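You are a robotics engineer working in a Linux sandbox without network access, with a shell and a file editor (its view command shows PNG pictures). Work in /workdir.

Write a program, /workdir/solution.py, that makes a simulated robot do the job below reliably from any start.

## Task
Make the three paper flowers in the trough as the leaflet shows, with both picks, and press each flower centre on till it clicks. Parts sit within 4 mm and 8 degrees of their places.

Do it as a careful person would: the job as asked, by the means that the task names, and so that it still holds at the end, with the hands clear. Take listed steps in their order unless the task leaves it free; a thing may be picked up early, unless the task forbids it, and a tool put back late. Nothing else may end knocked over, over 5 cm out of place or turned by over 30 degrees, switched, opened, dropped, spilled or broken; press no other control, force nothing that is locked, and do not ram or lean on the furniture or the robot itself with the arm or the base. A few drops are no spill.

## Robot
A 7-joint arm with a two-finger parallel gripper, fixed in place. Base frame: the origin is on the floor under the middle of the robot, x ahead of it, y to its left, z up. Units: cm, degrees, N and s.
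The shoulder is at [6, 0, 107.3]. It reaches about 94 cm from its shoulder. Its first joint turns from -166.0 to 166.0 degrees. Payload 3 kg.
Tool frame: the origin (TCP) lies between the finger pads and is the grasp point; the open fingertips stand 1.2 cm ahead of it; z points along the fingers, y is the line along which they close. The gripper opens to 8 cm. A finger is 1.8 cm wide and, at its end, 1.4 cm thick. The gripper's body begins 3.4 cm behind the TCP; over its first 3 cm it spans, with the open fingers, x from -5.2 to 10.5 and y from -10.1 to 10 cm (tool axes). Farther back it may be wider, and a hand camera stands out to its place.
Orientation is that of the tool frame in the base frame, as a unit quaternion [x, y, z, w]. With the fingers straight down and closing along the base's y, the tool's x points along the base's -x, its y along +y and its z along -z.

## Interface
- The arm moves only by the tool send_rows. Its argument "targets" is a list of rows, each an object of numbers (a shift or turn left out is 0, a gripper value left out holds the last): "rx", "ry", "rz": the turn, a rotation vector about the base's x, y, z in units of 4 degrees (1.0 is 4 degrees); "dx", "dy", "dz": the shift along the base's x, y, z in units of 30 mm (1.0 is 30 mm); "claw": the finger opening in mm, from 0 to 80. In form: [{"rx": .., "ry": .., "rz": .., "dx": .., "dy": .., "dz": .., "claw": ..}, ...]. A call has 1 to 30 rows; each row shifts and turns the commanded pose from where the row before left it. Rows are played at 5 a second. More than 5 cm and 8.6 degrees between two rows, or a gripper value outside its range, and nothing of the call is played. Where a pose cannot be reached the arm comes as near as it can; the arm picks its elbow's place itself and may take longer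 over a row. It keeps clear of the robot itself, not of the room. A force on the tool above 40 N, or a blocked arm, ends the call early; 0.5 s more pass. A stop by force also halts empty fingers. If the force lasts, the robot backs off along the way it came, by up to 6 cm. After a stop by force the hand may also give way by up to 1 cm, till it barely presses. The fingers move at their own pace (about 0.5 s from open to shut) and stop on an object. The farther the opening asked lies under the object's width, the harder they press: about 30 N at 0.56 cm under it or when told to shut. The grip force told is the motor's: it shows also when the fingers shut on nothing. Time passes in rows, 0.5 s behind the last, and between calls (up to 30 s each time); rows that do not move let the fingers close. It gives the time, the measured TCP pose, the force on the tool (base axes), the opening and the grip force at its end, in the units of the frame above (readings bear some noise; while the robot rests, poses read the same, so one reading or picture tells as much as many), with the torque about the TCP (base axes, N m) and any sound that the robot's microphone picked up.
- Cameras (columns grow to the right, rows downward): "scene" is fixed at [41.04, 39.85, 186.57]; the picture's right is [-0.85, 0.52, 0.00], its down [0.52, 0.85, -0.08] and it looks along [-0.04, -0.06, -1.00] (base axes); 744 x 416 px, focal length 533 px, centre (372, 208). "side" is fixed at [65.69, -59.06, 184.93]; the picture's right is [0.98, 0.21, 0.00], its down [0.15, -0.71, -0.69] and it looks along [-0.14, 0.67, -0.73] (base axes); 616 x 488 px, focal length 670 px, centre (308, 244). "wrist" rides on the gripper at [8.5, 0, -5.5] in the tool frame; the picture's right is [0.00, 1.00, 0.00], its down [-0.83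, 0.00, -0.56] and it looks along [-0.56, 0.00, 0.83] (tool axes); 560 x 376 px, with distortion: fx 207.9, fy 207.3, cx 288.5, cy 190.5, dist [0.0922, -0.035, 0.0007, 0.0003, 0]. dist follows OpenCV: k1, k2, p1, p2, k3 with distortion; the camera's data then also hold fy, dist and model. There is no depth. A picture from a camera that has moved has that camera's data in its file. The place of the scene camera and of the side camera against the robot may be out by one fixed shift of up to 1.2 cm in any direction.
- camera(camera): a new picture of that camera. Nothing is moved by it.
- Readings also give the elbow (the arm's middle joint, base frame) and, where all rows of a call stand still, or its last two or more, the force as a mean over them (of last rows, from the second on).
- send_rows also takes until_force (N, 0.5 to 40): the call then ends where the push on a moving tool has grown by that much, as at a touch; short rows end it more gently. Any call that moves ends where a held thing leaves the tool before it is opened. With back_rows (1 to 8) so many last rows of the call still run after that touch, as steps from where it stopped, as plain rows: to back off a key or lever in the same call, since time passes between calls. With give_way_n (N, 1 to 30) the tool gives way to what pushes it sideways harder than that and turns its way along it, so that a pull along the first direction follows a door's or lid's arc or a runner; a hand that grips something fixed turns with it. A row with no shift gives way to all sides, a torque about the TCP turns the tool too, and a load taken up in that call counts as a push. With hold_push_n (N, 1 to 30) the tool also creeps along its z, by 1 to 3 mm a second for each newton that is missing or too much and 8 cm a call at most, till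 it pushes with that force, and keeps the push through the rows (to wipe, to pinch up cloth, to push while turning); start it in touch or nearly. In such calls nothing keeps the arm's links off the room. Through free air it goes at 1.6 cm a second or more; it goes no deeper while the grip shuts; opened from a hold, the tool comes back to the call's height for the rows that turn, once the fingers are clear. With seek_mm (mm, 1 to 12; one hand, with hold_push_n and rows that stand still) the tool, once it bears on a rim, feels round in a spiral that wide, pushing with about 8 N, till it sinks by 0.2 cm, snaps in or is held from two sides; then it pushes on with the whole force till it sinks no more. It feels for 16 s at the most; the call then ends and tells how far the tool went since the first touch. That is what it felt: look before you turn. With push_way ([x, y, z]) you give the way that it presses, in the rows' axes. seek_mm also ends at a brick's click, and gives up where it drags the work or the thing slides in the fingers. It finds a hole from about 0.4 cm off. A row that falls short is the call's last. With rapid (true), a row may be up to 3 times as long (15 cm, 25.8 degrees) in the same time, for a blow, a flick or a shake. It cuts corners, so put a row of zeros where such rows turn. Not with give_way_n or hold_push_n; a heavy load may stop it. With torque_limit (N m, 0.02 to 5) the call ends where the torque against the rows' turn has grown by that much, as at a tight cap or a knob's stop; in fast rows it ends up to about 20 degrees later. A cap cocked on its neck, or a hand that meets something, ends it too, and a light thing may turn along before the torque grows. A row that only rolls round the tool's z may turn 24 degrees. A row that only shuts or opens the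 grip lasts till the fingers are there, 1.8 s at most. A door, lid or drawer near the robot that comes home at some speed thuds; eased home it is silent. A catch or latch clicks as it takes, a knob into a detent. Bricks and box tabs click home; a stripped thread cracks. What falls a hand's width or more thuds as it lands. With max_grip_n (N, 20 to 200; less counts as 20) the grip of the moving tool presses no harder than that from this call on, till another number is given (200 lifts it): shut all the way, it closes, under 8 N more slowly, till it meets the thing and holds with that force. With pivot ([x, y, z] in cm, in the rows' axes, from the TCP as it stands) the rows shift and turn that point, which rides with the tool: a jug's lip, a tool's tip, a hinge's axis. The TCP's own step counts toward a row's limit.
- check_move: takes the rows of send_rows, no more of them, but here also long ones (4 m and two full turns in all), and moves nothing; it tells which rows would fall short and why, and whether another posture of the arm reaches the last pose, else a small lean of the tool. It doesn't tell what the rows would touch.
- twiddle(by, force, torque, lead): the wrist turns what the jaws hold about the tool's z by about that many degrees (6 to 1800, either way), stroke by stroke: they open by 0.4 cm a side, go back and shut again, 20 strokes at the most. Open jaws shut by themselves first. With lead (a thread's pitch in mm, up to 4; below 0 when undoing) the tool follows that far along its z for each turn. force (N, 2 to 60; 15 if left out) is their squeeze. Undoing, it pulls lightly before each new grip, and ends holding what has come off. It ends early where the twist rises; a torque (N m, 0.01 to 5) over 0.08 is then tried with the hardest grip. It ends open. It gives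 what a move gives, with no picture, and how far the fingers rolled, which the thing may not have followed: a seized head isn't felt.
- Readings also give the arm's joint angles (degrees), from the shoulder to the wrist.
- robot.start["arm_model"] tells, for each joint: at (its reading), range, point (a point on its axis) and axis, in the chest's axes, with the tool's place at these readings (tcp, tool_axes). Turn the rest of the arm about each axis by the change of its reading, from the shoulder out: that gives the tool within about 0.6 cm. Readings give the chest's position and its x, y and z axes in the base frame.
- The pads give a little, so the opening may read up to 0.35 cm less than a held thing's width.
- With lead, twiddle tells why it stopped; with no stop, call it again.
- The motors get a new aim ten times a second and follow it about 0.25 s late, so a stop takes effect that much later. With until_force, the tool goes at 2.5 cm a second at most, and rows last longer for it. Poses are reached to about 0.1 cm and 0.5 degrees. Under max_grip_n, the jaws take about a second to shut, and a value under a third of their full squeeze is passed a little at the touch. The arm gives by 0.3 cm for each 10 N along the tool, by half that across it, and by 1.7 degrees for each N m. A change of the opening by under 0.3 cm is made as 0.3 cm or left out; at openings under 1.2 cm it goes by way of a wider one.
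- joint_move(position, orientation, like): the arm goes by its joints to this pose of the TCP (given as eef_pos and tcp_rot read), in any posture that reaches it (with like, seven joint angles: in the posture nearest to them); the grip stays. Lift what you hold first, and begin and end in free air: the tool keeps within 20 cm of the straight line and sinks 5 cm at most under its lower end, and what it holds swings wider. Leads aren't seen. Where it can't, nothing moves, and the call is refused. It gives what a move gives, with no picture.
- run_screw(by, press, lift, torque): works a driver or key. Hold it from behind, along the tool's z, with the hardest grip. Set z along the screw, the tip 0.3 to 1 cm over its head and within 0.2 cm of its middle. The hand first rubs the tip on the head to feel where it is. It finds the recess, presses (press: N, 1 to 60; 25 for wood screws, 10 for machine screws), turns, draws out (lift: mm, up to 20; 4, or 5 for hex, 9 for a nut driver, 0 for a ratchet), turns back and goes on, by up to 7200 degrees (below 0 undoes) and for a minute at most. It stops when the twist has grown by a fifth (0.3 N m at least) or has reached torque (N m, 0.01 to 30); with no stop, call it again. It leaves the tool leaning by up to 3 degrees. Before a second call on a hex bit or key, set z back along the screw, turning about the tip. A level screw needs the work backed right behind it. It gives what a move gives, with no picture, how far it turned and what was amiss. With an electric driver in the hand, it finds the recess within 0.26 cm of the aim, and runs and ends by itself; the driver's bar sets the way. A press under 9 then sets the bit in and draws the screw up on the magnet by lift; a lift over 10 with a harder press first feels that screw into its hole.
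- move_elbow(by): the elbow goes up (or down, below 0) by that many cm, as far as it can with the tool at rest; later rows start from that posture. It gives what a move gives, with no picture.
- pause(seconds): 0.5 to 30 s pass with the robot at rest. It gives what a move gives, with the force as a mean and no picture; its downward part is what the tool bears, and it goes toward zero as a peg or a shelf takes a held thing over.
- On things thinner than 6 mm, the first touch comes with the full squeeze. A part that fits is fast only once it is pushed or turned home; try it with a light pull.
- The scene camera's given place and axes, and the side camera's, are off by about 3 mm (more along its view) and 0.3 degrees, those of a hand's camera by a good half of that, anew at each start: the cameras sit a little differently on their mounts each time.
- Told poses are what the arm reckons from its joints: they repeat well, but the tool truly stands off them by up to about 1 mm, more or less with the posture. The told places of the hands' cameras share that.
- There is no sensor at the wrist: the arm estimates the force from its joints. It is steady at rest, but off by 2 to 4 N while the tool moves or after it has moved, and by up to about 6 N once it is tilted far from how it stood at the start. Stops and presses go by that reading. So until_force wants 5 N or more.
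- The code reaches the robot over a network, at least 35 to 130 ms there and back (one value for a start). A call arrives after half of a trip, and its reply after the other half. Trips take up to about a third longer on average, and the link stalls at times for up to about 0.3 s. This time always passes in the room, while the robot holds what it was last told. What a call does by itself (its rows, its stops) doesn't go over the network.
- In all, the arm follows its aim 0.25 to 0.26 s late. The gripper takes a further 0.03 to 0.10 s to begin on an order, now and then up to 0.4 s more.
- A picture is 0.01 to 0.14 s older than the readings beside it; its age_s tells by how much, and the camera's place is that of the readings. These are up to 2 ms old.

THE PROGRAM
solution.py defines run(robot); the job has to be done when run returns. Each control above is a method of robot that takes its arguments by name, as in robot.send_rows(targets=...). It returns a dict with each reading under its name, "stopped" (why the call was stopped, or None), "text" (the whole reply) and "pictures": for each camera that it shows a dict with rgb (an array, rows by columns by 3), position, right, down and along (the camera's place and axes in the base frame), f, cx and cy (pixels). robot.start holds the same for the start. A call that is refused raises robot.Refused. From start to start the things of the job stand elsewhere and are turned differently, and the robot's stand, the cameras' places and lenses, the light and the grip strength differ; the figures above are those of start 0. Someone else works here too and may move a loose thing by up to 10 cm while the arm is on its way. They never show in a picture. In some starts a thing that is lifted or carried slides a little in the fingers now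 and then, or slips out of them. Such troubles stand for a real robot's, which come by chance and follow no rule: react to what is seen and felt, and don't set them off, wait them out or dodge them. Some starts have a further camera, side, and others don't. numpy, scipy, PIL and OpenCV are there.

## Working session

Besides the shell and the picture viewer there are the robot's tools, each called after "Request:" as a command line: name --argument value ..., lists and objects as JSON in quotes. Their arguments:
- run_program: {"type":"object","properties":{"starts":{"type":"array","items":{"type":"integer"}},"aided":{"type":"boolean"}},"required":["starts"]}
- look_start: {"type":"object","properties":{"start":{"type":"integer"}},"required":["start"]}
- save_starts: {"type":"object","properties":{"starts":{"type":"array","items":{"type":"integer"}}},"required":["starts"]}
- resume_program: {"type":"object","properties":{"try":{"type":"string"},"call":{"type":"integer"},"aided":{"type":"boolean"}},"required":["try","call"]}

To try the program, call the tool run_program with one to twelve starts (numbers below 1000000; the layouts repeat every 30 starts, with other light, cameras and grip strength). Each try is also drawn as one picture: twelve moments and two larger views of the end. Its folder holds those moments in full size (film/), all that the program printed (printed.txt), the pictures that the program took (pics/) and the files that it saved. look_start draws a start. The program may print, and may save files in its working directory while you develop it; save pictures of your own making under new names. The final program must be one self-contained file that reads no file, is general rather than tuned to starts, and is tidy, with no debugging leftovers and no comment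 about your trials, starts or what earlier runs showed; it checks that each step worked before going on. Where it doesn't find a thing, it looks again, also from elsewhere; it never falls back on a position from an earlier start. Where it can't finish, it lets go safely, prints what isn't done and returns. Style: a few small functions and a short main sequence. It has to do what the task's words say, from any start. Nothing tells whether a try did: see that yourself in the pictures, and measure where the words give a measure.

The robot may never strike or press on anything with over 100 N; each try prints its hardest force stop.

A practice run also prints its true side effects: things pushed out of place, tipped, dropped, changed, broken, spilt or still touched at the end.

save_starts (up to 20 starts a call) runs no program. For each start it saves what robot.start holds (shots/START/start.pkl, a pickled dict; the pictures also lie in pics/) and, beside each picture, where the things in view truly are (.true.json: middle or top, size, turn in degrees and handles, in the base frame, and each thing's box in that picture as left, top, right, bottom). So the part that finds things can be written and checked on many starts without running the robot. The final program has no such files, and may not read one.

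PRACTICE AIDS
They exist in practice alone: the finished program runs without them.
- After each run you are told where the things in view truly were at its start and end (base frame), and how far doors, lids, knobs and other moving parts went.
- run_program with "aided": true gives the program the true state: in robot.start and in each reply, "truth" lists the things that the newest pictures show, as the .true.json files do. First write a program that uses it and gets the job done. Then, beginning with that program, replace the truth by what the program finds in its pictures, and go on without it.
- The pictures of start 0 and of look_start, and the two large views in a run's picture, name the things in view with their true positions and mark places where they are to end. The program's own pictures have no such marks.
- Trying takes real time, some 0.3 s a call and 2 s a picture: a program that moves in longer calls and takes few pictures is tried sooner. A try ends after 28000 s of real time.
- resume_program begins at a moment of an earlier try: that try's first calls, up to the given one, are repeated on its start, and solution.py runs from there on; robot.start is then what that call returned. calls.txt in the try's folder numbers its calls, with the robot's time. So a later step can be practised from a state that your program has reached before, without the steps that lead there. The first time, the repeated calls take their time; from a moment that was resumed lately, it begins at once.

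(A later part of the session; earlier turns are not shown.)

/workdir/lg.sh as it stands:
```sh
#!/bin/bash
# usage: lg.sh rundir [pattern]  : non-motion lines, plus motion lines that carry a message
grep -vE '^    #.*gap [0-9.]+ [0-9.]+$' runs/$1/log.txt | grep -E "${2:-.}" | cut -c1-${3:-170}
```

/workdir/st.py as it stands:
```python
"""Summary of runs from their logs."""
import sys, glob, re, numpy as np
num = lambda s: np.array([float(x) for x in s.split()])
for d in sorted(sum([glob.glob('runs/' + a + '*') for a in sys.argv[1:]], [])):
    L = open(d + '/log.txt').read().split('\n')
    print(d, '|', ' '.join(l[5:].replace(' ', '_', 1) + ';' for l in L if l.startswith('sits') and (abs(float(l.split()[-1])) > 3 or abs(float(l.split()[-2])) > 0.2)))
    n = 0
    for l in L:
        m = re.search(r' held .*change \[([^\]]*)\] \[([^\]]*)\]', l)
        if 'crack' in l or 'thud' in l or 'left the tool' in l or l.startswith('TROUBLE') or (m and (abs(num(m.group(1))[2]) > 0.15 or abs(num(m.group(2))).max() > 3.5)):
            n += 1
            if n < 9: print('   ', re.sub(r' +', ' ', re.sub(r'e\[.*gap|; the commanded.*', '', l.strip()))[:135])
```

```bash
cd /workdir; python3 st.py 039; grep -n 'PLAN\|TROUBLE' runs/039_start108/log.txt | tail -24; n=$(grep -n 'PLAN yellow ring' runs/039_start108/log.txt | head -1 | cut -d: -f1); sed -n "$n,$((n+50))p" runs/039_start108/log.txt | cut -c1-260
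```

```text
runs/039_start104 | green_leaves -0.05 -4.8;
    TROUBLE the brown centre did not go in
    TROUBLE the brown centre did not go in
runs/039_start107 | green_leaves -0.07 4.2; green_leaves -0.01 -3.6;
runs/039_start108 | green_leaves -0.03 8.5; green_leaves -0.02 4.7;
    TROUBLE the green leaves did not go in
    p70 held green leaves 0.90 [0.25 0.04 1.27] change [ 0.07 0.01 -0.03] [0.09 5.44 0.11] | err [-0.2 -0.18 0.17] yaw -1.5 true tilt 3
    #352 t425 n1 [33.1 77.71 77.55] h105 5.43 1.0 stopped in row 1: the held thing left the tool
    TROUBLE a pose is out of reach
    TROUBLE a pose is out of reach
    TROUBLE a pose is out of reach
    TROUBLE a pose is out of reach
runs/039_start118 | 
    p125 held orange ring 0.51 [0.45 0.05 1.41] change [ 0.33 -0.01 -0.19] [-2.06 18.85 -0.29] | err [-0.01 -0.03 0.16] yaw -5.5 true tilt 
    TROUBLE the orange ring did not go on
    p126 held orange ring 0.81 [0.62 0.03 1.41] change [ 0.17 -0.02 0. ] [-0.19 13.07 -0.56] | err [-0.03 -0.09 0.1 ] yaw -5.1 true tilt 31
    TROUBLE no room to place the orange ring
    TROUBLE no room to place the orange ring
    TROUBLE no room to place the orange ring
    TROUBLE no room to place the orange ring
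    TROUBLE no room to place the orange ring
runs/039_start119 | 
    TROUBLE no room to take the dark green stem
    TROUBLE no room to take the dark green stem
    TROUBLE no room to take the dark green stem
    TROUBLE no room to take the dark green stem
    TROUBLE no room to take the dark green stem
    TROUBLE no room to take the dark green stem
    TROUBLE no room to take the dark green stem
    TROUBLE no room to take the dark green stem
runs/039_start62 | white_ring -0.24 0.6;
    p10 held red pick 1.00 [-0.05 -0.56 5.67] change [-0.02 -0.51 0.13] [ 5.88 -0.18 -0.51] | err [ 0.05 -0.1 0.14] yaw 0.3 true tilt 6
    TROUBLE the red pick did not go in
    p14 held red pick 0.98 [ 0. -1.92 5.72] change [-0. -1.36 0.05] [15.99 0.05 -0.34] | err [ 0.04 -0.14 0.11] yaw 0.8 true tilt 17
    TROUBLE the red pick did not go in
    TROUBLE the red pick did not go in
runs/039_start66 | 
    #258 t332 n5 [20.74 54.28 81.11] h137 0.2 0.0 stopped in row 5: the held thing left the tool
    TROUBLE the green leaves is not in the hand
    TROUBLE the brown centre did not go in
runs/039_start68 | green_leaves 0.0 9.6; pink_ring -0.21 1.7; blue_ring -0.24 0.6;
    TROUBLE the light green stem is not down
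    TROUBLE the light green stem is not down
    p62 held light green stem 0.94 [-0.08 -0.02 6.58] change [-0. 0.02 0.21] [-0.25 -0.03 -0.04] | err [-0.04 0.06 0.05] yaw -0.0 true tilt
    TROUBLE the jaws missed the brown centre
runs/039_start84 | 
    p145 held yellow centre 0.86 [ 0.26 -0. 2.01] change [ 0. -0.01 0.16] [ 0.13 0. -0.03] | err [-0.03 0.03 0.09] yaw -0.0 true tilt 1
runs/039_start87 | purple_ring -0.24 -1.7;
    #404 t514 n1 [43.9 55.88 77.62] h119 5.18 0.3 stopped in row 1: the held thing left the tool
    TROUBLE the brown centre is no longer where it was
runs/039_start91 | green_leaves -0.02 4.7;
runs/039_start93 | 
    TROUBLE the purple ring is not in its place
    #590 t801 n12 [79.21 16.05 94.89] h-24 7.98 0.1 heard: thud
    TROUBLE the purple ring was not found
    TROUBLE the yellow centre is no longer where it was
    TROUBLE the cream centre is no longer where it was
589:TROUBLE a pose is out of reach
600:#442 PLAN yellow ring 35.00 None
601:#442 PLAN yellow ring 35.00 None
602:#442 PLAN yellow ring 35.00 None
603:#442 PLAN yellow ring 35.00 None
604:#442 PLAN yellow ring 35.00 None
605:#442 PLAN yellow ring 35.00 None
606:#447 PLAN yellow ring 5.74 heading 66 lean 21
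620:TROUBLE a pose is out of reach
631:#472 PLAN yellow ring 35.00 None
632:#472 PLAN yellow ring 35.00 None
633:#472 PLAN yellow ring 35.00 None
634:#472 PLAN yellow ring 35.00 None
635:#472 PLAN yellow ring 35.00 None
636:#472 PLAN yellow ring 35.00 None
637:#478 PLAN yellow ring 5.42 heading 87 lean 21
652:TROUBLE a pose is out of reach
663:#504 PLAN yellow ring 35.00 None
664:#504 PLAN yellow ring 35.00 None
665:#504 PLAN yellow ring 35.00 None
666:#504 PLAN yellow ring 35.00 None
667:#504 PLAN yellow ring 35.00 None
668:#504 PLAN yellow ring 35.00 None
669:#509 PLAN yellow ring 5.80 heading 74 lean 21
#377 PLAN yellow ring 35.00 None
#377 PLAN yellow ring 35.00 None
#377 PLAN yellow ring 35.00 None
#377 PLAN yellow ring 35.00 None
#377 PLAN yellow ring 35.00 None
#377 PLAN yellow ring 35.00 None
#378 PLAN yellow ring 35.00 None
#383 PLAN yellow ring 7.49 heading 81 lean 21
    #384 t464 n30 [27.27 80.81 92.62] h211 e[-0.02  0.02  0.  ] F[-1.2, 2.0, 0.2] gap 0.0 0.1
    #385 t466 n10 [27.55 83.07 91.66] h230 e[ 0.   -0.01 -0.04] F[-2.1, 2.5, 0.5] gap 0.0 0.1
    #386 t468 n4 [27.61 83.14 81.65] h230 e[0.06 0.06 0.08] F[-2.6, 1.4, 1.3] gap 0.0 0.0
    #387 t470 n9 [27.62 83.08 79.1 ] h230 e[0.07 0.   0.03] F[-1.7, 1.8, 0.7] gap 0.0 0.1
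    #388 t473 n16 [27.56 83.1  78.56] h230 e[0. 0. 0.] F[-2.5, 0.3, 1.3] gap 0.0 0.1 stopped in row 11: the force on the tool changed by as much as was asked; the commanded pose now lies on the r
    #389 t475 n9 [28.82 80.87 78.54] h230 e[ 0.01 -0.06 -0.02] F[-2.3, 0.6, -0.8] gap 0.0 0.1
    #390 t477 n5 [28.88 80.88 82.52] h230 e[ 0.07 -0.05 -0.04] F[-3.0, 1.5, 1.5] gap 0.0 0.0
    #391 t478 n4 [28.82 80.83 91.64] h230 e[ 0.01 -0.1  -0.06] F[-3.3, 1.2, 0.5] gap 0.0 0.1
    #392 t483 n30 [27.14 77.6  92.91] h158 e[ 1.46  2.51 -1.13] F[-0.6, 2.4, 3.4] gap 7.98 0.1 out of reach, approached as far as the arm can: row 21 (row 21: the arm is stretched; short by 0.2 cm and 6.0 
    #393 t484 n17 [27.04 77.27 92.94] h155 e[ 2.64  4.56 -2.06] F[-1.1, 2.0, 1.8] gap 7.98 0.0 out of reach, approached as far as the arm can: row 1 (row 1: the arm is stretched; short by 0.2 cm and 3.0 de
    #394 t487 n30 [26.72 76.32 92.91] h150 e[ 2.23  3.46 -2.02] F[-0.4, 4.2, 2.6] gap 7.98 0.0 out of reach, approached as far as the arm can: row 9 (row 9: the arm is stretched; short by 0.1 cm and 3.0 de
    #395 t488 n4 [26.62 76.15 92.86] h146 e[ 2.22  3.44 -2.14] F[0.5, 2.0, 3.0] gap 7.98 0.1
    #396 t490 n30 [26.47 75.71 92.96] h142 e[ 2.05  2.97 -2.02] F[0.3, 2.2, 3.5] gap 7.98 0.2 out of reach, approached as far as the arm can: row 6 (row 6: the arm is stretched; short by 0.1 cm and 3.0 de
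    #397 t491 n2 [26.46 75.71 93.01] h142 e[ 2.06  3.   -1.99] F[-0.3, 2.9, 3.2] gap 7.98 0.1
    #398 t493 n30 [26.28 75.12 93.02] h137 e[ 1.87  2.41 -1.97] F[-0.5, 2.4, 3.2] gap 7.98 0.1 out of reach, approached as far as the arm can: row 6 (row 6: the arm is stretched; short by 0.2 cm and 3.0 de
    #399 t493 n1 [26.31 75.09 92.99] h136 e[ 1.91  2.38 -2.01] F[-0.1, 2.1, 2.4] gap 7.98 0.1
TROUBLE a pose is out of reach
    #400 t494 n2 [26.23 75.09 94.51] h136 e[-0.08  0.    0.01] F[-1.0, 1.9, 3.4] gap 7.98 0.0
    #401 t497 n30 [25.86 73.69 94.33] h122 e[ 1.46  0.98 -0.67] F[0.5, 2.5, 2.7] gap 7.98 0.2 out of reach, approached as far as the arm can: row 11 (row 11: the arm is stretched; short by 0.1 cm and 5.0 
    #402 t499 n26 [25.78 73.33 94.31] h116 e[ 1.38  0.62 -0.69] F[0.0, 2.1, 1.3] gap 7.98 0.0 out of reach, approached as far as the arm can: row 6 (row 6: the arm is stretched; short by 0.1 cm and 3.0 de
    #403 t504 n25 [24.34 72.35 94.94] h44 e[-0.06 -0.36 -0.06] F[-1.5, -0.4, 0.7] gap 7.98 0.1
    #405 t508 n15 [27.36 71.51 94.92] h114 e[-0.05 -0.37 -0.08] F[-2.1, -1.7, 0.7] gap 7.98 0.1
 p101 found yellow ring 0.92 [27.27 83.54 76.18] yaw 26.9 tilt 0.5 | err [ 0.07 -0.06 -0.14] yaw -0.1 true tilt 0
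    #407 t512 n14 [25.59 71.98 95.12] h45 e[-0.06 -0.4  -0.08] F[-1.9, -1.0, 1.5] gap 7.98 0.2
    #409 t515 n15 [23.36 72.57 95.09] h115 e[-0.   -0.39 -0.11] F[-1.4, -0.5, 1.3] gap 7.98 0.0
 p103 close yellow ring 1.00 [27.27 83.61 76.1 ] yaw 27.1 tilt 0.7 | err [ 0.08  0.   -0.22] yaw 0.1 true tilt 0
#410 PLAN yellow ring 35.00 None
#410 PLAN yellow ring 35.00 None
#410 PLAN yellow ring 35.00 None
#410 PLAN yellow ring 35.00 None
#410 PLAN yellow ring 35.00 None
#410 PLAN yellow ring 35.00 None
#411 PLAN yellow ring 35.00 None
#416 PLAN yellow ring 5.56 heading 81 lean 21
    #417 t523 n30 [27.73 82.81 91.71] h242 e[-0.03 -0.36 -0.06] F[-2.4, 0.5, -0.8] gap 0.0 0.0
    #418 t524 n3 [27.79 82.96 91.6 ] h245 e[-0.06 -0.42 -0.1 ] F[-2.1, 0.4, -1.4] gap 0.0 0.1
    #419 t525 n4 [27.79 82.96 81.29] h245 e[-0.06 -0.42 -0.08] F[-2.0, 0.4, 0.7] gap 0.0 0.1
    #420 t528 n9 [27.8  82.97 78.74] h245 e[-0.05 -0.41 -0.13] F[-2.6, 0.2, -1.3] gap 0.0 0.1
    #421 t530 n10 [27.81 83.36 78.87] h240 e[-0.04 -0.02  0.  ] F[-2.3, 0.9, 0.5] gap 0.0 0.1
    #422 t533 n15 [27.89 83.44 78.56] h240 e[0. 0. 0.] F[-1.8, -0.7, 0.9] gap 0.0 0.2 stopped in row 10: the force on the tool changed by as much as was asked; the commanded pose now lies on the r
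    #423 t535 n9 [27.9  80.91 78.56] h240 e[ 0.01 -0.03  0.  ] F[-1.2, 1.2, -0.3] gap 0.0 0.1
    #424 t537 n5 [27.81 80.93 82.57] h240 e[-0.08 -0.01  0.01] F[-2.2, -0.1, -0.8] gap 0.0 0.0
    #425 t538 n4 [27.82 80.85 91.69] h240 e[-0.07 -0.09 -0.01] F[-2.6, 0.2, 0.8] gap 0.0 0.0
```

```bash
cd /workdir; n=$(grep -n 'PLAN orange ring' runs/039_start118/log.txt | head -1 | cut -d: -f1); sed -n "$n,$((n+62))p" runs/039_start118/log.txt | cut -c1-220; echo; ./lg.sh 039_start119 'PLAN|leaflet|racks' | head
```

```text
#430 PLAN orange ring 1.52 heading 90 lean 0
    #431 t550 n7 [29.04 44.91 91.74] h90 e[0.   0.02 0.04] F[-0.8, -0.9, 1.7] gap 4.78 0.0
    #432 t551 n4 [29.08 44.88 82.02] h90 e[ 0.04 -0.01  0.02] F[-0.9, -1.6, 2.0] gap 4.78 0.0
 p118 close orange ring 1.00 [35.98 44.96 76.3 ] yaw 0.7 tilt 0.7 | err [-0.02 -0.04  0.03] yaw 0.7 true tilt 0
    #434 t552 n3 [36.01 44.96 82.03] h90 e[-0.03  0.04  0.03] F[-1.2, -0.6, 0.6] gap 4.78 0.1
    #435 t553 n1 [36.04 44.94 82.03] h90 e[0.   0.02 0.03] F[-1.1, -0.8, 0.9] gap 4.78 0.0
 p119 close orange ring 0.99 [36.   45.   76.26] yaw 0.7 tilt 0.9 | err [ 0.01 -0.01 -0.02] yaw 0.7 true tilt 0
    #437 t554 n1 [36.04 45.05 79.98] h91 e[0.02 0.07 0.02] F[-0.1, -1.5, 1.1] gap 4.78 0.0
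    #438 t555 n3 [36.04 45.04 77.99] h91 e[0.02 0.06 0.03] F[-1.3, -2.3, 1.8] gap 4.78 0.0
    #439 t558 n9 [35.96 45.05 78.02] h91 e[-0.06  0.07  0.06] F[-1.2, -1.0, 0.7] gap 4.78 0.0
    #440 t560 n9 [36.01 45.   77.9 ] h91 e[-0.01  0.02 -0.06] F[0.1, -1.2, -0.4] gap 4.78 0.2
    #441 t561 n1 [36.01 45.   77.9 ] h91 e[-0.01  0.02 -0.06] F[0.2, -1.0, -0.2] gap 3.77 3.9
    #442 t562 n1 [36.01 45.   77.9 ] h91 e[-0.01  0.02 -0.06] F[0.1, -1.1, -0.2] gap 3.77 4.1
 p120 rest orange ring 0.60 [0.09 0.04 1.64] change [0.07 0.04 0.  ] | err [-0.03 -0.09 -0.02] yaw 0.5 true tilt 0
    #444 t564 n5 [36.04 44.92 81.61] h91 e[ 0.02 -0.06 -0.05] F[0.1, -1.8, 1.5] gap 3.77 4.1
    #445 t565 n5 [45.07 36.09 81.62] h73 e[-0.02 -0.01 -0.04] F[-1.0, -0.5, 0.2] gap 3.77 3.8
    #446 t567 n4 [45.1  36.05 92.09] h73 e[ 0.01 -0.05 -0.05] F[0.0, -1.2, 2.0] gap 3.77 4.1
    #447 t568 n5 [51.61 28.83 93.01] h52 e[ 0.03 -0.05  0.02] F[-1.4, 0.0, 1.2] gap 3.77 3.8
 p121 held orange ring 0.78 [0.11 0.06 1.61] change [ 0.02  0.02 -0.03] [0.95 1.36 1.46] | err [-0.09 -0.05  0.11] yaw -1.1 true tilt 0
 p121 base trough 1.00 [56.69 24.72 74.97] yaw 51.5 tilt 0.0 | err [-0.01  0.02 -0.02] yaw -0.5 true tilt 0
 p121 stem dark green stem 0.98 [56.22 25.09 76.97] yaw 52.1 tilt 0.3 | err [ 0.01  0.02 -0.13] yaw 0.0 true tilt 0
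    #449 t570 n3 [56.36 25.15 92.91] h53 e[ 0.06 -0.02 -0.07] F[-1.0, -0.4, 0.4] gap 3.77 4.7
    #450 t572 n9 [56.36 25.15 92.93] h53 e[ 0.06 -0.02 -0.05] F[0.2, -0.8, 0.8] gap 3.77 4.1
 p122 held orange ring 0.80 [0.12 0.05 1.61] change [ 0.01 -0.01 -0.01] [ 0.24  0.45 -0.  ] | err [-0.14 -0.08  0.1 ] yaw -1.8 true tilt 1
 p122 base trough 0.98 [56.7  24.76 74.96] yaw 51.4 tilt 0.0 | err [ 0.    0.05 -0.03] yaw -0.6 true tilt 0
 p122 stem dark green stem 0.90 [56.23 25.12 76.91] yaw 51.8 tilt 0.2 | err [ 0.04  0.04 -0.19] yaw -0.0 true tilt 0
miss [-0.02  0.05 -0.01] [0.37 0.07 0.22]
    #452 t574 n9 [56.28 25.15 92.95] h53 e[ 0.   -0.07 -0.02] F[0.9, -0.3, 0.7] gap 3.77 4.6
 p123 held orange ring 0.81 [0.12 0.05 1.61] change [-0. -0.  0.] [ 0.12 -0.08  0.07] | err [-0.11 -0.09  0.07] yaw -1.9 true tilt 1
 p123 base trough 0.99 [56.7  24.75 74.95] yaw 51.4 tilt 0.1 | err [ 0.    0.05 -0.03] yaw -0.6 true tilt 0
 p123 stem dark green stem 0.90 [56.24 25.12 76.9 ] yaw 51.9 tilt 0.2 | err [ 0.04  0.04 -0.2 ] yaw 0.0 true tilt 0
miss [0.04 0.05 0.01] [0.36 0.22 0.3 ]
    #454 t577 n9 [56.33 25.2  92.96] h53 e[ 0.01 -0.07 -0.02] F[-0.9, -1.1, 2.2] gap 3.77 4.2
 p124 held orange ring 0.77 [0.12 0.06 1.6 ] change [ 0.    0.01 -0.01] [-0.2   0.13 -0.  ] | err [-0.06 -0.04  0.09] yaw -1.9 true tilt 1
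 p124 base trough 0.99 [56.7  24.76 74.98] yaw 51.4 tilt 0.0 | err [-0.    0.06 -0.  ] yaw -0.6 true tilt 0
 p124 stem dark green stem 0.91 [56.23 25.13 76.91] yaw 51.8 tilt 0.1 | err [ 0.03  0.04 -0.19] yaw 0.0 true tilt 0
miss [-0.    0.    0.02] [ 0.35 -0.03  0.3 ]
    #456 t580 n8 [56.35 25.24 90.03] h53 e[ 0.03 -0.03 -0.07] F[0.2, -1.8, 1.6] gap 3.77 3.9
 p125 held orange ring 0.51 [0.45 0.05 1.41] change [ 0.33 -0.01 -0.19] [-2.06 18.85 -0.29] | err [-0.01 -0.03  0.16] yaw -5.5 true tilt 31
TROUBLE the orange ring did not go on
 p126 held orange ring 0.81 [0.62 0.03 1.41] change [ 0.17 -0.02  0.  ] [-0.19 13.07 -0.56] | err [-0.03 -0.09  0.1 ] yaw -5.1 true tilt 31
    #459 t581 n3 [56.31 25.21 94.41] h53 e[-0.01 -0.06 -0.09] F[0.1, 0.5, 0.1] gap 3.77 4.5
TROUBLE no room to place the orange ring
 p127 held orange ring 0.83 [ 0.63 -0.01  1.4 ] change [ 0.01 -0.03 -0.02] [ 0.34  0.62 -1.04] | err [-0.05 -0.05  0.08] yaw -4.1 true tilt 31
    #461 t582 n1 [56.32 25.2  95.47] h53 e[ 0.   -0.07 -0.03] F[0.4, -1.9, 0.2] gap 3.77 3.8
TROUBLE no room to place the orange ring
 p128 held orange ring 0.77 [0.63 0.01 1.4 ] change [-0.    0.02  0.01] [ 0.06 -0.25  0.09] | err [-0.08 -0.09  0.06] yaw -4.2 true tilt 31
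    #463 t583 n1 [56.34 25.19 96.46] h53 e[ 0.02 -0.08 -0.04] F[0.5, -1.1, 0.1] gap 3.77 3.9
TROUBLE no room to place the orange ring
 p129 held orange ring 0.68 [0.62 0.03 1.43] change [-0.01  0.02  0.02] [ 0.02 -0.46  1.08] | err [-0.07 -0.02  0.1 ] yaw -5.3 true tilt 31
    #465 t584 n1 [56.33 25.21 97.46] h53 e[ 0.01 -0.06 -0.04] F[-0.9, -2.2, 1.1] gap 3.77 4.2
TROUBLE no room to place the orange ring
 p130 held orange ring 0.79 [0.63 0.   1.4 ] change [ 0.01 -0.03 -0.03] [-0.41  0.63 -1.17] | err [-0.06 -0.05  0.13] yaw -4.1 true tilt 31
    #467 t585 n1 [56.34 25.21 98.43] h53 e[ 0.02 -0.06 -0.07] F[-0.6, -1.1, 0.9] gap 3.77 4.4
TROUBLE no room to place the orange ring
 p131 held orange ring 0.75 [0.63 0.   1.39] change [ 0.  0. -0.] [-0.39  0.04  0.15] | err [-0.04 -0.05  0.1 ] yaw -4.2 true tilt 31
    #469 t586 n1 [56.36 25.29 99.46] h53 e[ 0.04  0.02 -0.04] F[-0.5, -1.2, -0.2] gap 3.77 3.9
TROUBLE no room to place the orange ring
 p132 held orange ring 0.79 [0.63 0.01 1.4 ] change [-0.    0.01  0.  ] [ 0.63 -0.07 -0.14] | err [-0.05 -0.03  0.15] yaw -4.1 true tilt 31
    #471 t587 n1 [ 56.35  25.23 100.47] h53 e[ 0.03 -0.04 -0.03] F[0.2, -2.4, 0.1] gap 3.77 3.8
TROUBLE no room to place the orange ring
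 p133 held orange ring 0.72 [0.63 0.01 1.39] change [ 0.  0. -0.] [-1.07  0.05  0.22] | err [-0.05 -0.07  0.12] yaw -4.3 true tilt 31
    #473 t588 n1 [ 56.33  25.28 101.47] h53 e[ 0.01  0.01 -0.03] F[0.5, -0.9, 0.2] gap 3.77 4.2

 p3 leaflet 0.88 [74.54 47.94 75.01] yaw -42.9 tilt 59.3 
 p5 racks 0.89 [84.64 12.4  74.96] yaw 133.9 tilt 0.0 
#12 PLAN red pick 1.48 heading 44 lean 14
 p13 racks 0.92 [84.68 12.38 74.96] yaw 133.9 tilt 0.0 
#43 PLAN teal pick 0.19 heading 44 lean 0
 p22 racks 0.95 [84.67 12.39 74.95] yaw 133.8 tilt 0.0 
#75 PLAN dark green stem 35.00 None
 p23 racks 0.96 [84.65 12.36 74.96] yaw 133.8 tilt 0.0 
#78 PLAN dark green stem 35.00 None
#87 PLAN dark green stem 35.00 None
```

```bash
cd /workdir; n=$(grep -n 'PLAN purple ring' runs/039_start93/log.txt | head -1 | cut -d: -f1); sed -n "$((n+9)),$((n+62))p" runs/039_start93/log.txt | cut -c1-190; echo ...; ./lg.sh 039_start93 'centre|TROUBLE|purple' | sed -n '14,200p' | grep -v 'held\|found .* None\|found .* 0\.0' | cut -c1-140 | head -60
```

```text
    #487 t621 n9 [25.21 64.69 77.95] h117 e[-0.03 -0.04 -0.01] F[-0.5, 1.2, -0.7] gap 4.67 0.1
    #488 t622 n1 [25.21 64.69 77.96] h117 e[-0.03 -0.04 -0.  ] F[-0.3, 1.3, -0.6] gap 3.68 4.6
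    #489 t623 n1 [25.21 64.69 77.96] h117 e[-0.03 -0.04 -0.  ] F[-0.3, 1.2, -0.6] gap 3.68 5.1
 p132 rest purple ring 0.87 [-0.09  0.04  1.7 ] change [-0.07 -0.02  0.  ] | err [-0.    0.08 -0.02] yaw -0.1 true tilt 0
    #491 t625 n5 [25.23 64.74 81.64] h117 e[-0.01  0.01 -0.02] F[0.0, -0.1, 0.4] gap 3.68 5.2
    #492 t626 n6 [35.84 52.76 81.66] h117 e[ 0.   -0.02 -0.  ] F[-0.9, 0.9, 0.4] gap 3.68 5.6
    #493 t628 n4 [35.82 52.71 92.1 ] h117 e[-0.02 -0.07 -0.1 ] F[1.0, 1.3, 0.2] gap 3.68 4.6
    #494 t630 n6 [41.01 38.09 92.2 ] h117 e[-0.06 -0.05 -0.01] F[0.1, 0.7, 0.0] gap 3.68 4.9
 p133 held purple ring 0.92 [-0.06  0.03  1.67] change [ 0.03 -0.01 -0.03] [ 0.49  1.36 -0.4 ] | err [ 0.04  0.09 -0.01] yaw 0.3 true tilt 0
 p133 base trough 1.00 [53.81 40.4  74.95] yaw 171.0 tilt 0.0 | err [ 0.01  0.1  -0.03] yaw -0.0 true tilt 0
 p133 stem light brown stem 0.90 [46.31 40.98 77.02] yaw 170.4 tilt 1.5 | err [ 0.04 -0.04 -0.03] yaw -0.0 true tilt 0
    #496 t631 n2 [46.51 40.63 92.12] h116 e[ 0.04 -0.03 -0.05] F[0.6, 0.8, 0.0] gap 3.68 4.9
    #497 t632 n1 [46.46 40.62 91.49] h116 e[-0.01 -0.04 -0.03] F[0.3, 0.5, 0.5] gap 3.68 5.3
    #498 t634 n9 [46.42 40.66 91.47] h116 e[-0.05  0.   -0.05] F[0.5, 0.4, 0.6] gap 3.68 5.1
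 p134 held purple ring 0.98 [-0.06  0.04  1.67] change [-0.    0.01  0.  ] [-0.04 -0.01  0.33] | err [-0.    0.02  0.06] yaw 0.7 true tilt 1
 p134 base trough 1.00 [53.81 40.28 75.13] yaw 171.0 tilt 0.1 | err [ 0.01 -0.02  0.14] yaw -0.0 true tilt 0
 p134 stem light brown stem 0.94 [46.3  40.86 77.22] yaw 171.0 tilt 0.4 | err [ 0.02 -0.07  0.17] yaw 0.0 true tilt 0
miss [-0.    0.1   0.19] [-0.07  0.1   0.31]
    #500 t637 n9 [46.48 40.74 91.68] h116 e[ 0.01 -0.02 -0.03] F[0.3, 0.6, 0.1] gap 3.68 5.3
 p135 held purple ring 0.97 [-0.06  0.04  1.67] change [-0.  0.  0.] [ 0.13 -0.08  0.07] | err [0.07 0.04 0.05] yaw 0.6 true tilt 1
 p135 base trough 1.00 [53.8  40.3  75.11] yaw 171.0 tilt 0.1 | err [ 0.01 -0.    0.12] yaw -0.0 true tilt 0
 p135 stem light brown stem 0.98 [46.3  40.88 77.21] yaw 171.0 tilt 0.3 | err [ 0.03 -0.04  0.16] yaw -0.0 true tilt 0
miss [-0.06  0.04 -0.02] [-0.2   0.17  0.38]
    #502 t639 n9 [46.37 40.78 91.64] h116 e[-0.04 -0.02 -0.05] F[0.2, 1.0, 0.0] gap 3.68 5.2
 p136 held purple ring 0.97 [-0.06  0.04  1.68] change [ 0. -0.  0.] [-0.06  0.07 -0.07] | err [0.06 0.06 0.05] yaw 0.7 true tilt 1
 p136 base trough 1.00 [53.81 40.28 75.12] yaw 171.0 tilt 0.1 | err [ 0.01 -0.02  0.14] yaw -0.0 true tilt 0
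 p136 stem light brown stem 0.92 [46.31 40.87 77.22] yaw 171.0 tilt 0.3 | err [ 0.02 -0.06  0.17] yaw 0.0 true tilt 0
miss [ 0.05 -0.01  0.  ] [-0.1   0.14  0.32]
    #504 t642 n9 [46.43 40.74 91.64] h116 e[-0.03 -0.05 -0.05] F[0.0, 0.5, 0.5] gap 3.68 5.3
 p137 held purple ring 0.97 [-0.06  0.04  1.68] change [0. 0. 0.] [ 0.07  0.01 -0.  ] | err [0.09 0.01 0.02] yaw 0.7 true tilt 1
 p137 base trough 1.00 [53.81 40.3  75.1 ] yaw 171.0 tilt 0.1 | err [0.01 0.   0.12] yaw -0.0 true tilt 0
 p137 stem light brown stem 0.92 [46.31 40.88 77.2 ] yaw 171.0 tilt 0.4 | err [ 0.02 -0.04  0.15] yaw 0.0 true tilt 0
miss [0.02 0.05 0.01] [-0.14  0.24  0.32]
    #506 t645 n9 [46.49 40.81 91.64] h116 e[ 0.01 -0.03 -0.06] F[0.3, 0.3, -0.2] gap 3.68 5.0
 p138 held purple ring 0.97 [-0.06  0.04  1.68] change [ 0. -0. -0.] [0.01 0.05 0.07] | err [0.07 0.02 0.05] yaw 0.6 true tilt 1
 p138 base trough 1.00 [53.81 40.3  75.11] yaw 171.0 tilt 0.1 | err [ 0.01 -0.    0.13] yaw 0.0 true tilt 0
 p138 stem light brown stem 0.96 [46.3  40.88 77.21] yaw 171.0 tilt 0.3 | err [ 0.02 -0.04  0.16] yaw 0.0 true tilt 0
miss [-0.06 -0.05 -0.01] [-0.08  0.26  0.43]
    #508 t647 n9 [46.38 40.8  91.63] h116 e[-0.04  0.01 -0.06] F[0.7, 0.2, 0.1] gap 3.68 5.3
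    #509 t649 n8 [46.42 40.78 88.81] h116 e[ 0.   -0.01  0.02] F[-0.6, 0.9, 0.2] gap 3.68 5.0
 p139 held purple ring 0.94 [-0.06  0.04  1.68] change [-0.  0.  0.] [-0.08 -0.21  0.14] | err [0.11 0.07 0.  ] yaw 0.4 true tilt 1
    #511 t651 n3 [46.41 40.75 87.62] h116 e[-0.01 -0.04 -0.07] F[0.1, 0.4, -0.7] gap 3.68 5.5
    #512 t652 n1 [46.41 40.76 87.64] h116 e[-0.01 -0.03 -0.05] F[0.3, 0.5, -0.3] gap 4.67 0.0
    #513 t653 n4 [46.4  40.75 90.68] h116 e[-0.02 -0.04 -0.01] F[0.2, 0.4, -0.2] gap 4.67 0.1
    #514 t654 n1 [46.41 40.71 91.69] h116 e[-0.01 -0.08 -0.01] F[0.5, 0.6, 0.6] gap 4.67 0.1
    #515 t658 n15 [44.88 39.33 92.96] h45 e[ 0.   -0.03 -0.04] F[-0.7, -0.6, -0.1] gap 7.98 0.1
 p140 base trough 0.97 [53.86 40.35 74.98] yaw 170.9 tilt 0.0 | err [ 0.06  0.05 -0.01] yaw -0.1 true tilt 0
 p140 stem light brown stem 0.96 [46.36 40.95 76.99] yaw 170.6 tilt 0.4 | err [ 0.19  0.05 -0.06] yaw 0.0 true tilt 0
 p140 check purple ring 0.00 [46.43 40.94 86.97] yaw 158.8 tilt 0.4 | err [0.06 0.07 2.09] yaw -10.2 true tilt 3
    #517 t660 n9 [46.23 38.88 92.94] h86 e[-0.02  0.   -0.06] F[0.7, 1.0, -0.1] gap 7.98 0.0
 p141 base trough 0.97 [53.85 40.37 75.03] yaw 170.9 tilt 0.1 | err [0.05 0.07 0.05] yaw -0.1 true tilt 0
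 p141 stem light brown stem 0.88 [46.35 40.96 77.08] yaw 169.8 tilt 0.8 | err [ 0.15 -0.01  0.03] yaw -0.0 true tilt 0
 p141 check purple ring 0.00 [46.36 40.83 87.02] yaw 170.9 tilt 0.8 | err [-0.02 -0.07  2.15] yaw 1.9 true tilt 3
    #519 t665 n17 [44.31 40.61 92.98] h5 e[ 0.02 -0.04 -0.02] F[0.5, 0.8, 0.7] gap 7.98 0.0
...
 p140 check purple ring 0.00 [46.43 40.94 86.97] yaw 158.8 tilt 0.4 | err [0.06 0.07 2.09] yaw -10.2 true tilt 3
 p141 check purple ring 0.00 [46.36 40.83 87.02] yaw 170.9 tilt 0.8 | err [-0.02 -0.07  2.15] yaw 1.9 true tilt 3
 p142 check purple ring 0.00 [46.45 40.88 85.74] yaw 147.1 tilt 0.2 | err [0.08 0.02 0.87] yaw -21.9 true tilt 3
TROUBLE the purple ring is not in its place
TROUBLE the purple ring was not found
 p196 close purple ring 0.99 [71.34 -3.45 75.53] yaw 28.5 tilt 8.5 | err [ 0.15  0.05 -0.05] yaw 0.5 true tilt 9
#633 PLAN purple ring 3.02 heading 46 lean 8
 p197 close purple ring 0.99 [71.37 -3.41 75.53] yaw 28.5 tilt 8.3 | err [ 0.19  0.08 -0.05] yaw 0.5 true tilt 9
 p198 close purple ring 0.98 [71.3  -3.43 75.58] yaw 28.8 tilt 8.4 | err [0.11 0.06 0.  ] yaw 0.8 true tilt 9
 p199 rest purple ring 0.83 [0.05 0.02 1.71] change [ 0.09 -0.05  0.  ] | err [0.1  0.05 0.01] yaw 1.5 true tilt 11
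 p205 check purple ring 0.90 [46.33 40.91 85.6 ] yaw 169.3 tilt 0.7 | err [-0.04  0.02 -0.07] yaw 0.3 true tilt 2
sits purple ring -0.17 -1.5
 p208 found brown centre 0.48 [64.9  20.91 75.6 ] yaw -0.9 tilt 0.1 
 p210 close yellow centre 0.85 [89.95 11.99 75.87] yaw 82.5 tilt 90.0 | err [ 0.05 -0.11  0.07] yaw -0.0 true tilt 0
#682 PLAN yellow centre 35.00 None
#695 PLAN yellow centre 24.38 heading 173 lean 43
 p215 close yellow centre 0.93 [90.74 11.86 75.06] yaw -1.1 tilt 0.1 | err [ 0.03 -0.14  0.06] yaw -0.0 true tilt 0
#731 PLAN yellow centre 17.48 heading 179 lean 21
 p216 close yellow centre 0.96 [90.7  11.86 75.06] yaw -1.1 tilt 0.2 | err [ 0.   -0.14  0.06] yaw 0.0 true tilt 0
 p217 close yellow centre 0.50 [90.65 11.94 74.92] yaw -1.3 tilt 0.1 
TROUBLE the yellow centre is no longer where it was
 p219 found brown centre 0.17 [90.96 -8.36 75.89] yaw -45.6 tilt 90.0 
 p219 found cream centre 0.31 [85.05 29.45 75.24] yaw -1.3 tilt 0.1 
 p221 close yellow centre 0.89 [92.44  4.79 75.08] yaw 0.1 tilt 0.1 | err [ 0.04 -0.11  0.08] yaw -0.0 true tilt 0
#784 PLAN yellow centre 22.49 heading 180 lean 32
 p222 close yellow centre 0.98 [92.44  4.79 75.07] yaw -0.0 tilt 0.2 | err [ 0.04 -0.11  0.07] yaw -0.0 true tilt 0
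 p223 close yellow centre 0.99 [92.42  4.84 74.96] yaw -0.2 tilt 0.1 | err [ 0.02 -0.06 -0.04] yaw -0.0 true tilt 0
 p224 rest yellow centre 0.75 [-0.62 -0.01  1.72] change [ 0.03 -0.01  0.  ] | err [ 0.05 -0.01 -0.02] yaw -0.0 true tilt 0
 p226 found brown centre 0.46 [61.56 19.92 75.52] yaw -1.1 tilt 0.1 
 p226 found cream centre 0.17 [67.   -7.36 76.38] yaw 115.2 tilt 90.0 
 p228 close yellow centre 0.98 [65.14  9.66 75.61] yaw 2.5 tilt 0.2 | err [ 0.03 -0.04  0.11] yaw 0.0 true tilt 0
#815 PLAN yellow centre 1.49 heading 47 lean 0
 p229 close yellow centre 0.91 [65.09  9.67 75.61] yaw 2.2 tilt 0.0 | err [-0.01 -0.03  0.11] yaw -0.0 true tilt 0
 p230 close yellow centre 0.94 [65.16  9.68 75.53] yaw 1.8 tilt 0.1 | err [ 0.06 -0.02  0.03] yaw -0.0 true tilt 0
 p231 rest yellow centre 0.65 [ 0.01 -0.01  1.87] change [ 0.   -0.01  0.  ] | err [ 0.   -0.08  0.03] yaw -0.0 true tilt 0
 p238 check yellow centre 0.91 [61.1  38.41 85.17] yaw 171.0 tilt 1.0 | err [-0.01 -0.2   0.07] yaw 0.0 true tilt 0
sits yellow centre 0.05 -0.1
 p242 found brown centre 0.44 [61.52 19.93 75.65] yaw 1.7 tilt 0.1 
 p242 found cream centre 0.11 [79.08 25.19 76.67] yaw 49.7 tilt 90.0 
 p244 close brown centre 0.75 [61.54 19.98 75.56] yaw 3.8 tilt 0.3 
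#876 PLAN brown centre 2.81 heading 139 lean 0
 p245 close brown centre 0.68 [61.55 19.92 75.56] yaw 3.8 tilt 0.0 
 p246 close brown centre 0.60 [61.53 19.95 75.54] yaw 4.4 tilt 0.0 
 p247 rest brown centre 0.40 [0.08 0.01 1.85] change [0.03 0.01 0.  ] 
 p251 check brown centre 0.77 [53.74 39.63 88.04] yaw 170.8 tilt 0.4 
sits brown centre -0.08 1.1
 p255 found cream centre 0.38 [84.6  29.56 76.2 ] yaw -124.4 tilt 90.0 
 p257 close cream centre 0.54 [84.5  29.61 76.23] yaw -123.7 tilt 90.0 
#928 PLAN cream centre 24.93 heading 236 lean 35
 p258 close cream centre 0.42 [84.7  30.02 76.23] yaw -124.6 tilt 90.0 
 p259 close cream centre 0.31 [84.98 30.07 76.06] yaw -127.0 tilt 90.0 
TROUBLE the cream centre is no longer where it was
 p264 close cream centre 0.79 [85.01 29.53 75.22] yaw 0.7 tilt 0.1 
#1001 PLAN cream centre 12.93 heading 211 lean 21
 p265 close cream centre 0.69 [85.18 29.53 75.22] yaw 0.5 tilt 0.2 
 p266 close cream centre 0.79 [85.04 29.58 75.  ] yaw 0.5 tilt 0.1 
 p267 rest cream centre 0.80 [-0.23 -0.01  1.85] change [ 0.08 -0.01  0.  ] 
 p270 check cream centre 0.93 [46.34 40.85 86.53] yaw 171.0 tilt 0.6 
sits cream centre -0.05 -0.8
```

```bash
cd /workdir; ls runs/039_start93 | grep -E 'd1(39|40|41)|d21[5-7]|d25[7-9]'; cat tmp/crop.py; python3 - <<'E'
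import cv2, numpy as np
d='runs/039_start93/'
fs=['d139_held.jpg','d140_check_purple_ring.jpg','d216_close_yellow_centre.jpg','d217_close_yellow_centre.jpg','d257_close_cream_centre.jpg','d259_close_cream_centre.jpg']
ims=[cv2.resize(cv2.imread(d+f),None,fx=.7,fy=.7,interpolation=cv2.INTER_AREA) for f in fs]
cv2.imwrite('tmp/v.png',np.vstack([np.hstack(ims[i:i+2]) for i in (0,2,4)]))
E
```

```text
d139_held.jpg
d140_check_purple_ring.jpg
d140_place.jpg
d141_check_purple_ring.jpg
d141_place.jpg
d215_close_yellow_centre.jpg
d216_close_yellow_centre.jpg
d217_close_yellow_centre.jpg
d257_close_cream_centre.jpg
d258_close_cream_centre.jpg
d259_close_cream_centre.jpg
import sys
from PIL import Image
# usage: crop.py file:x0,y0,x1,y1 ...
ims=[]
for a in sys.argv[1:]:
    f,_,b=a.partition(':'); im=Image.open(f if f.startswith(('/','tmp')) else 'runs/'+f).convert('RGB')
    if b: im=im.crop(tuple(map(int,b.split(','))))
    k=min(560/im.width,480/im.height); ims.append(im.resize((int(im.width*k),int(im.height*k)),Image.LANCZOS))
W=2 if len(ims)>1 else 1; H=max(i.height for i in ims)
o=Image.new('RGB',(560*W,H*((len(ims)+W-1)//W)))
for k,i in enumerate(ims): o.paste(i,(560*(k%W),H*(k//W)))
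o.save('tmp/v.png')
```

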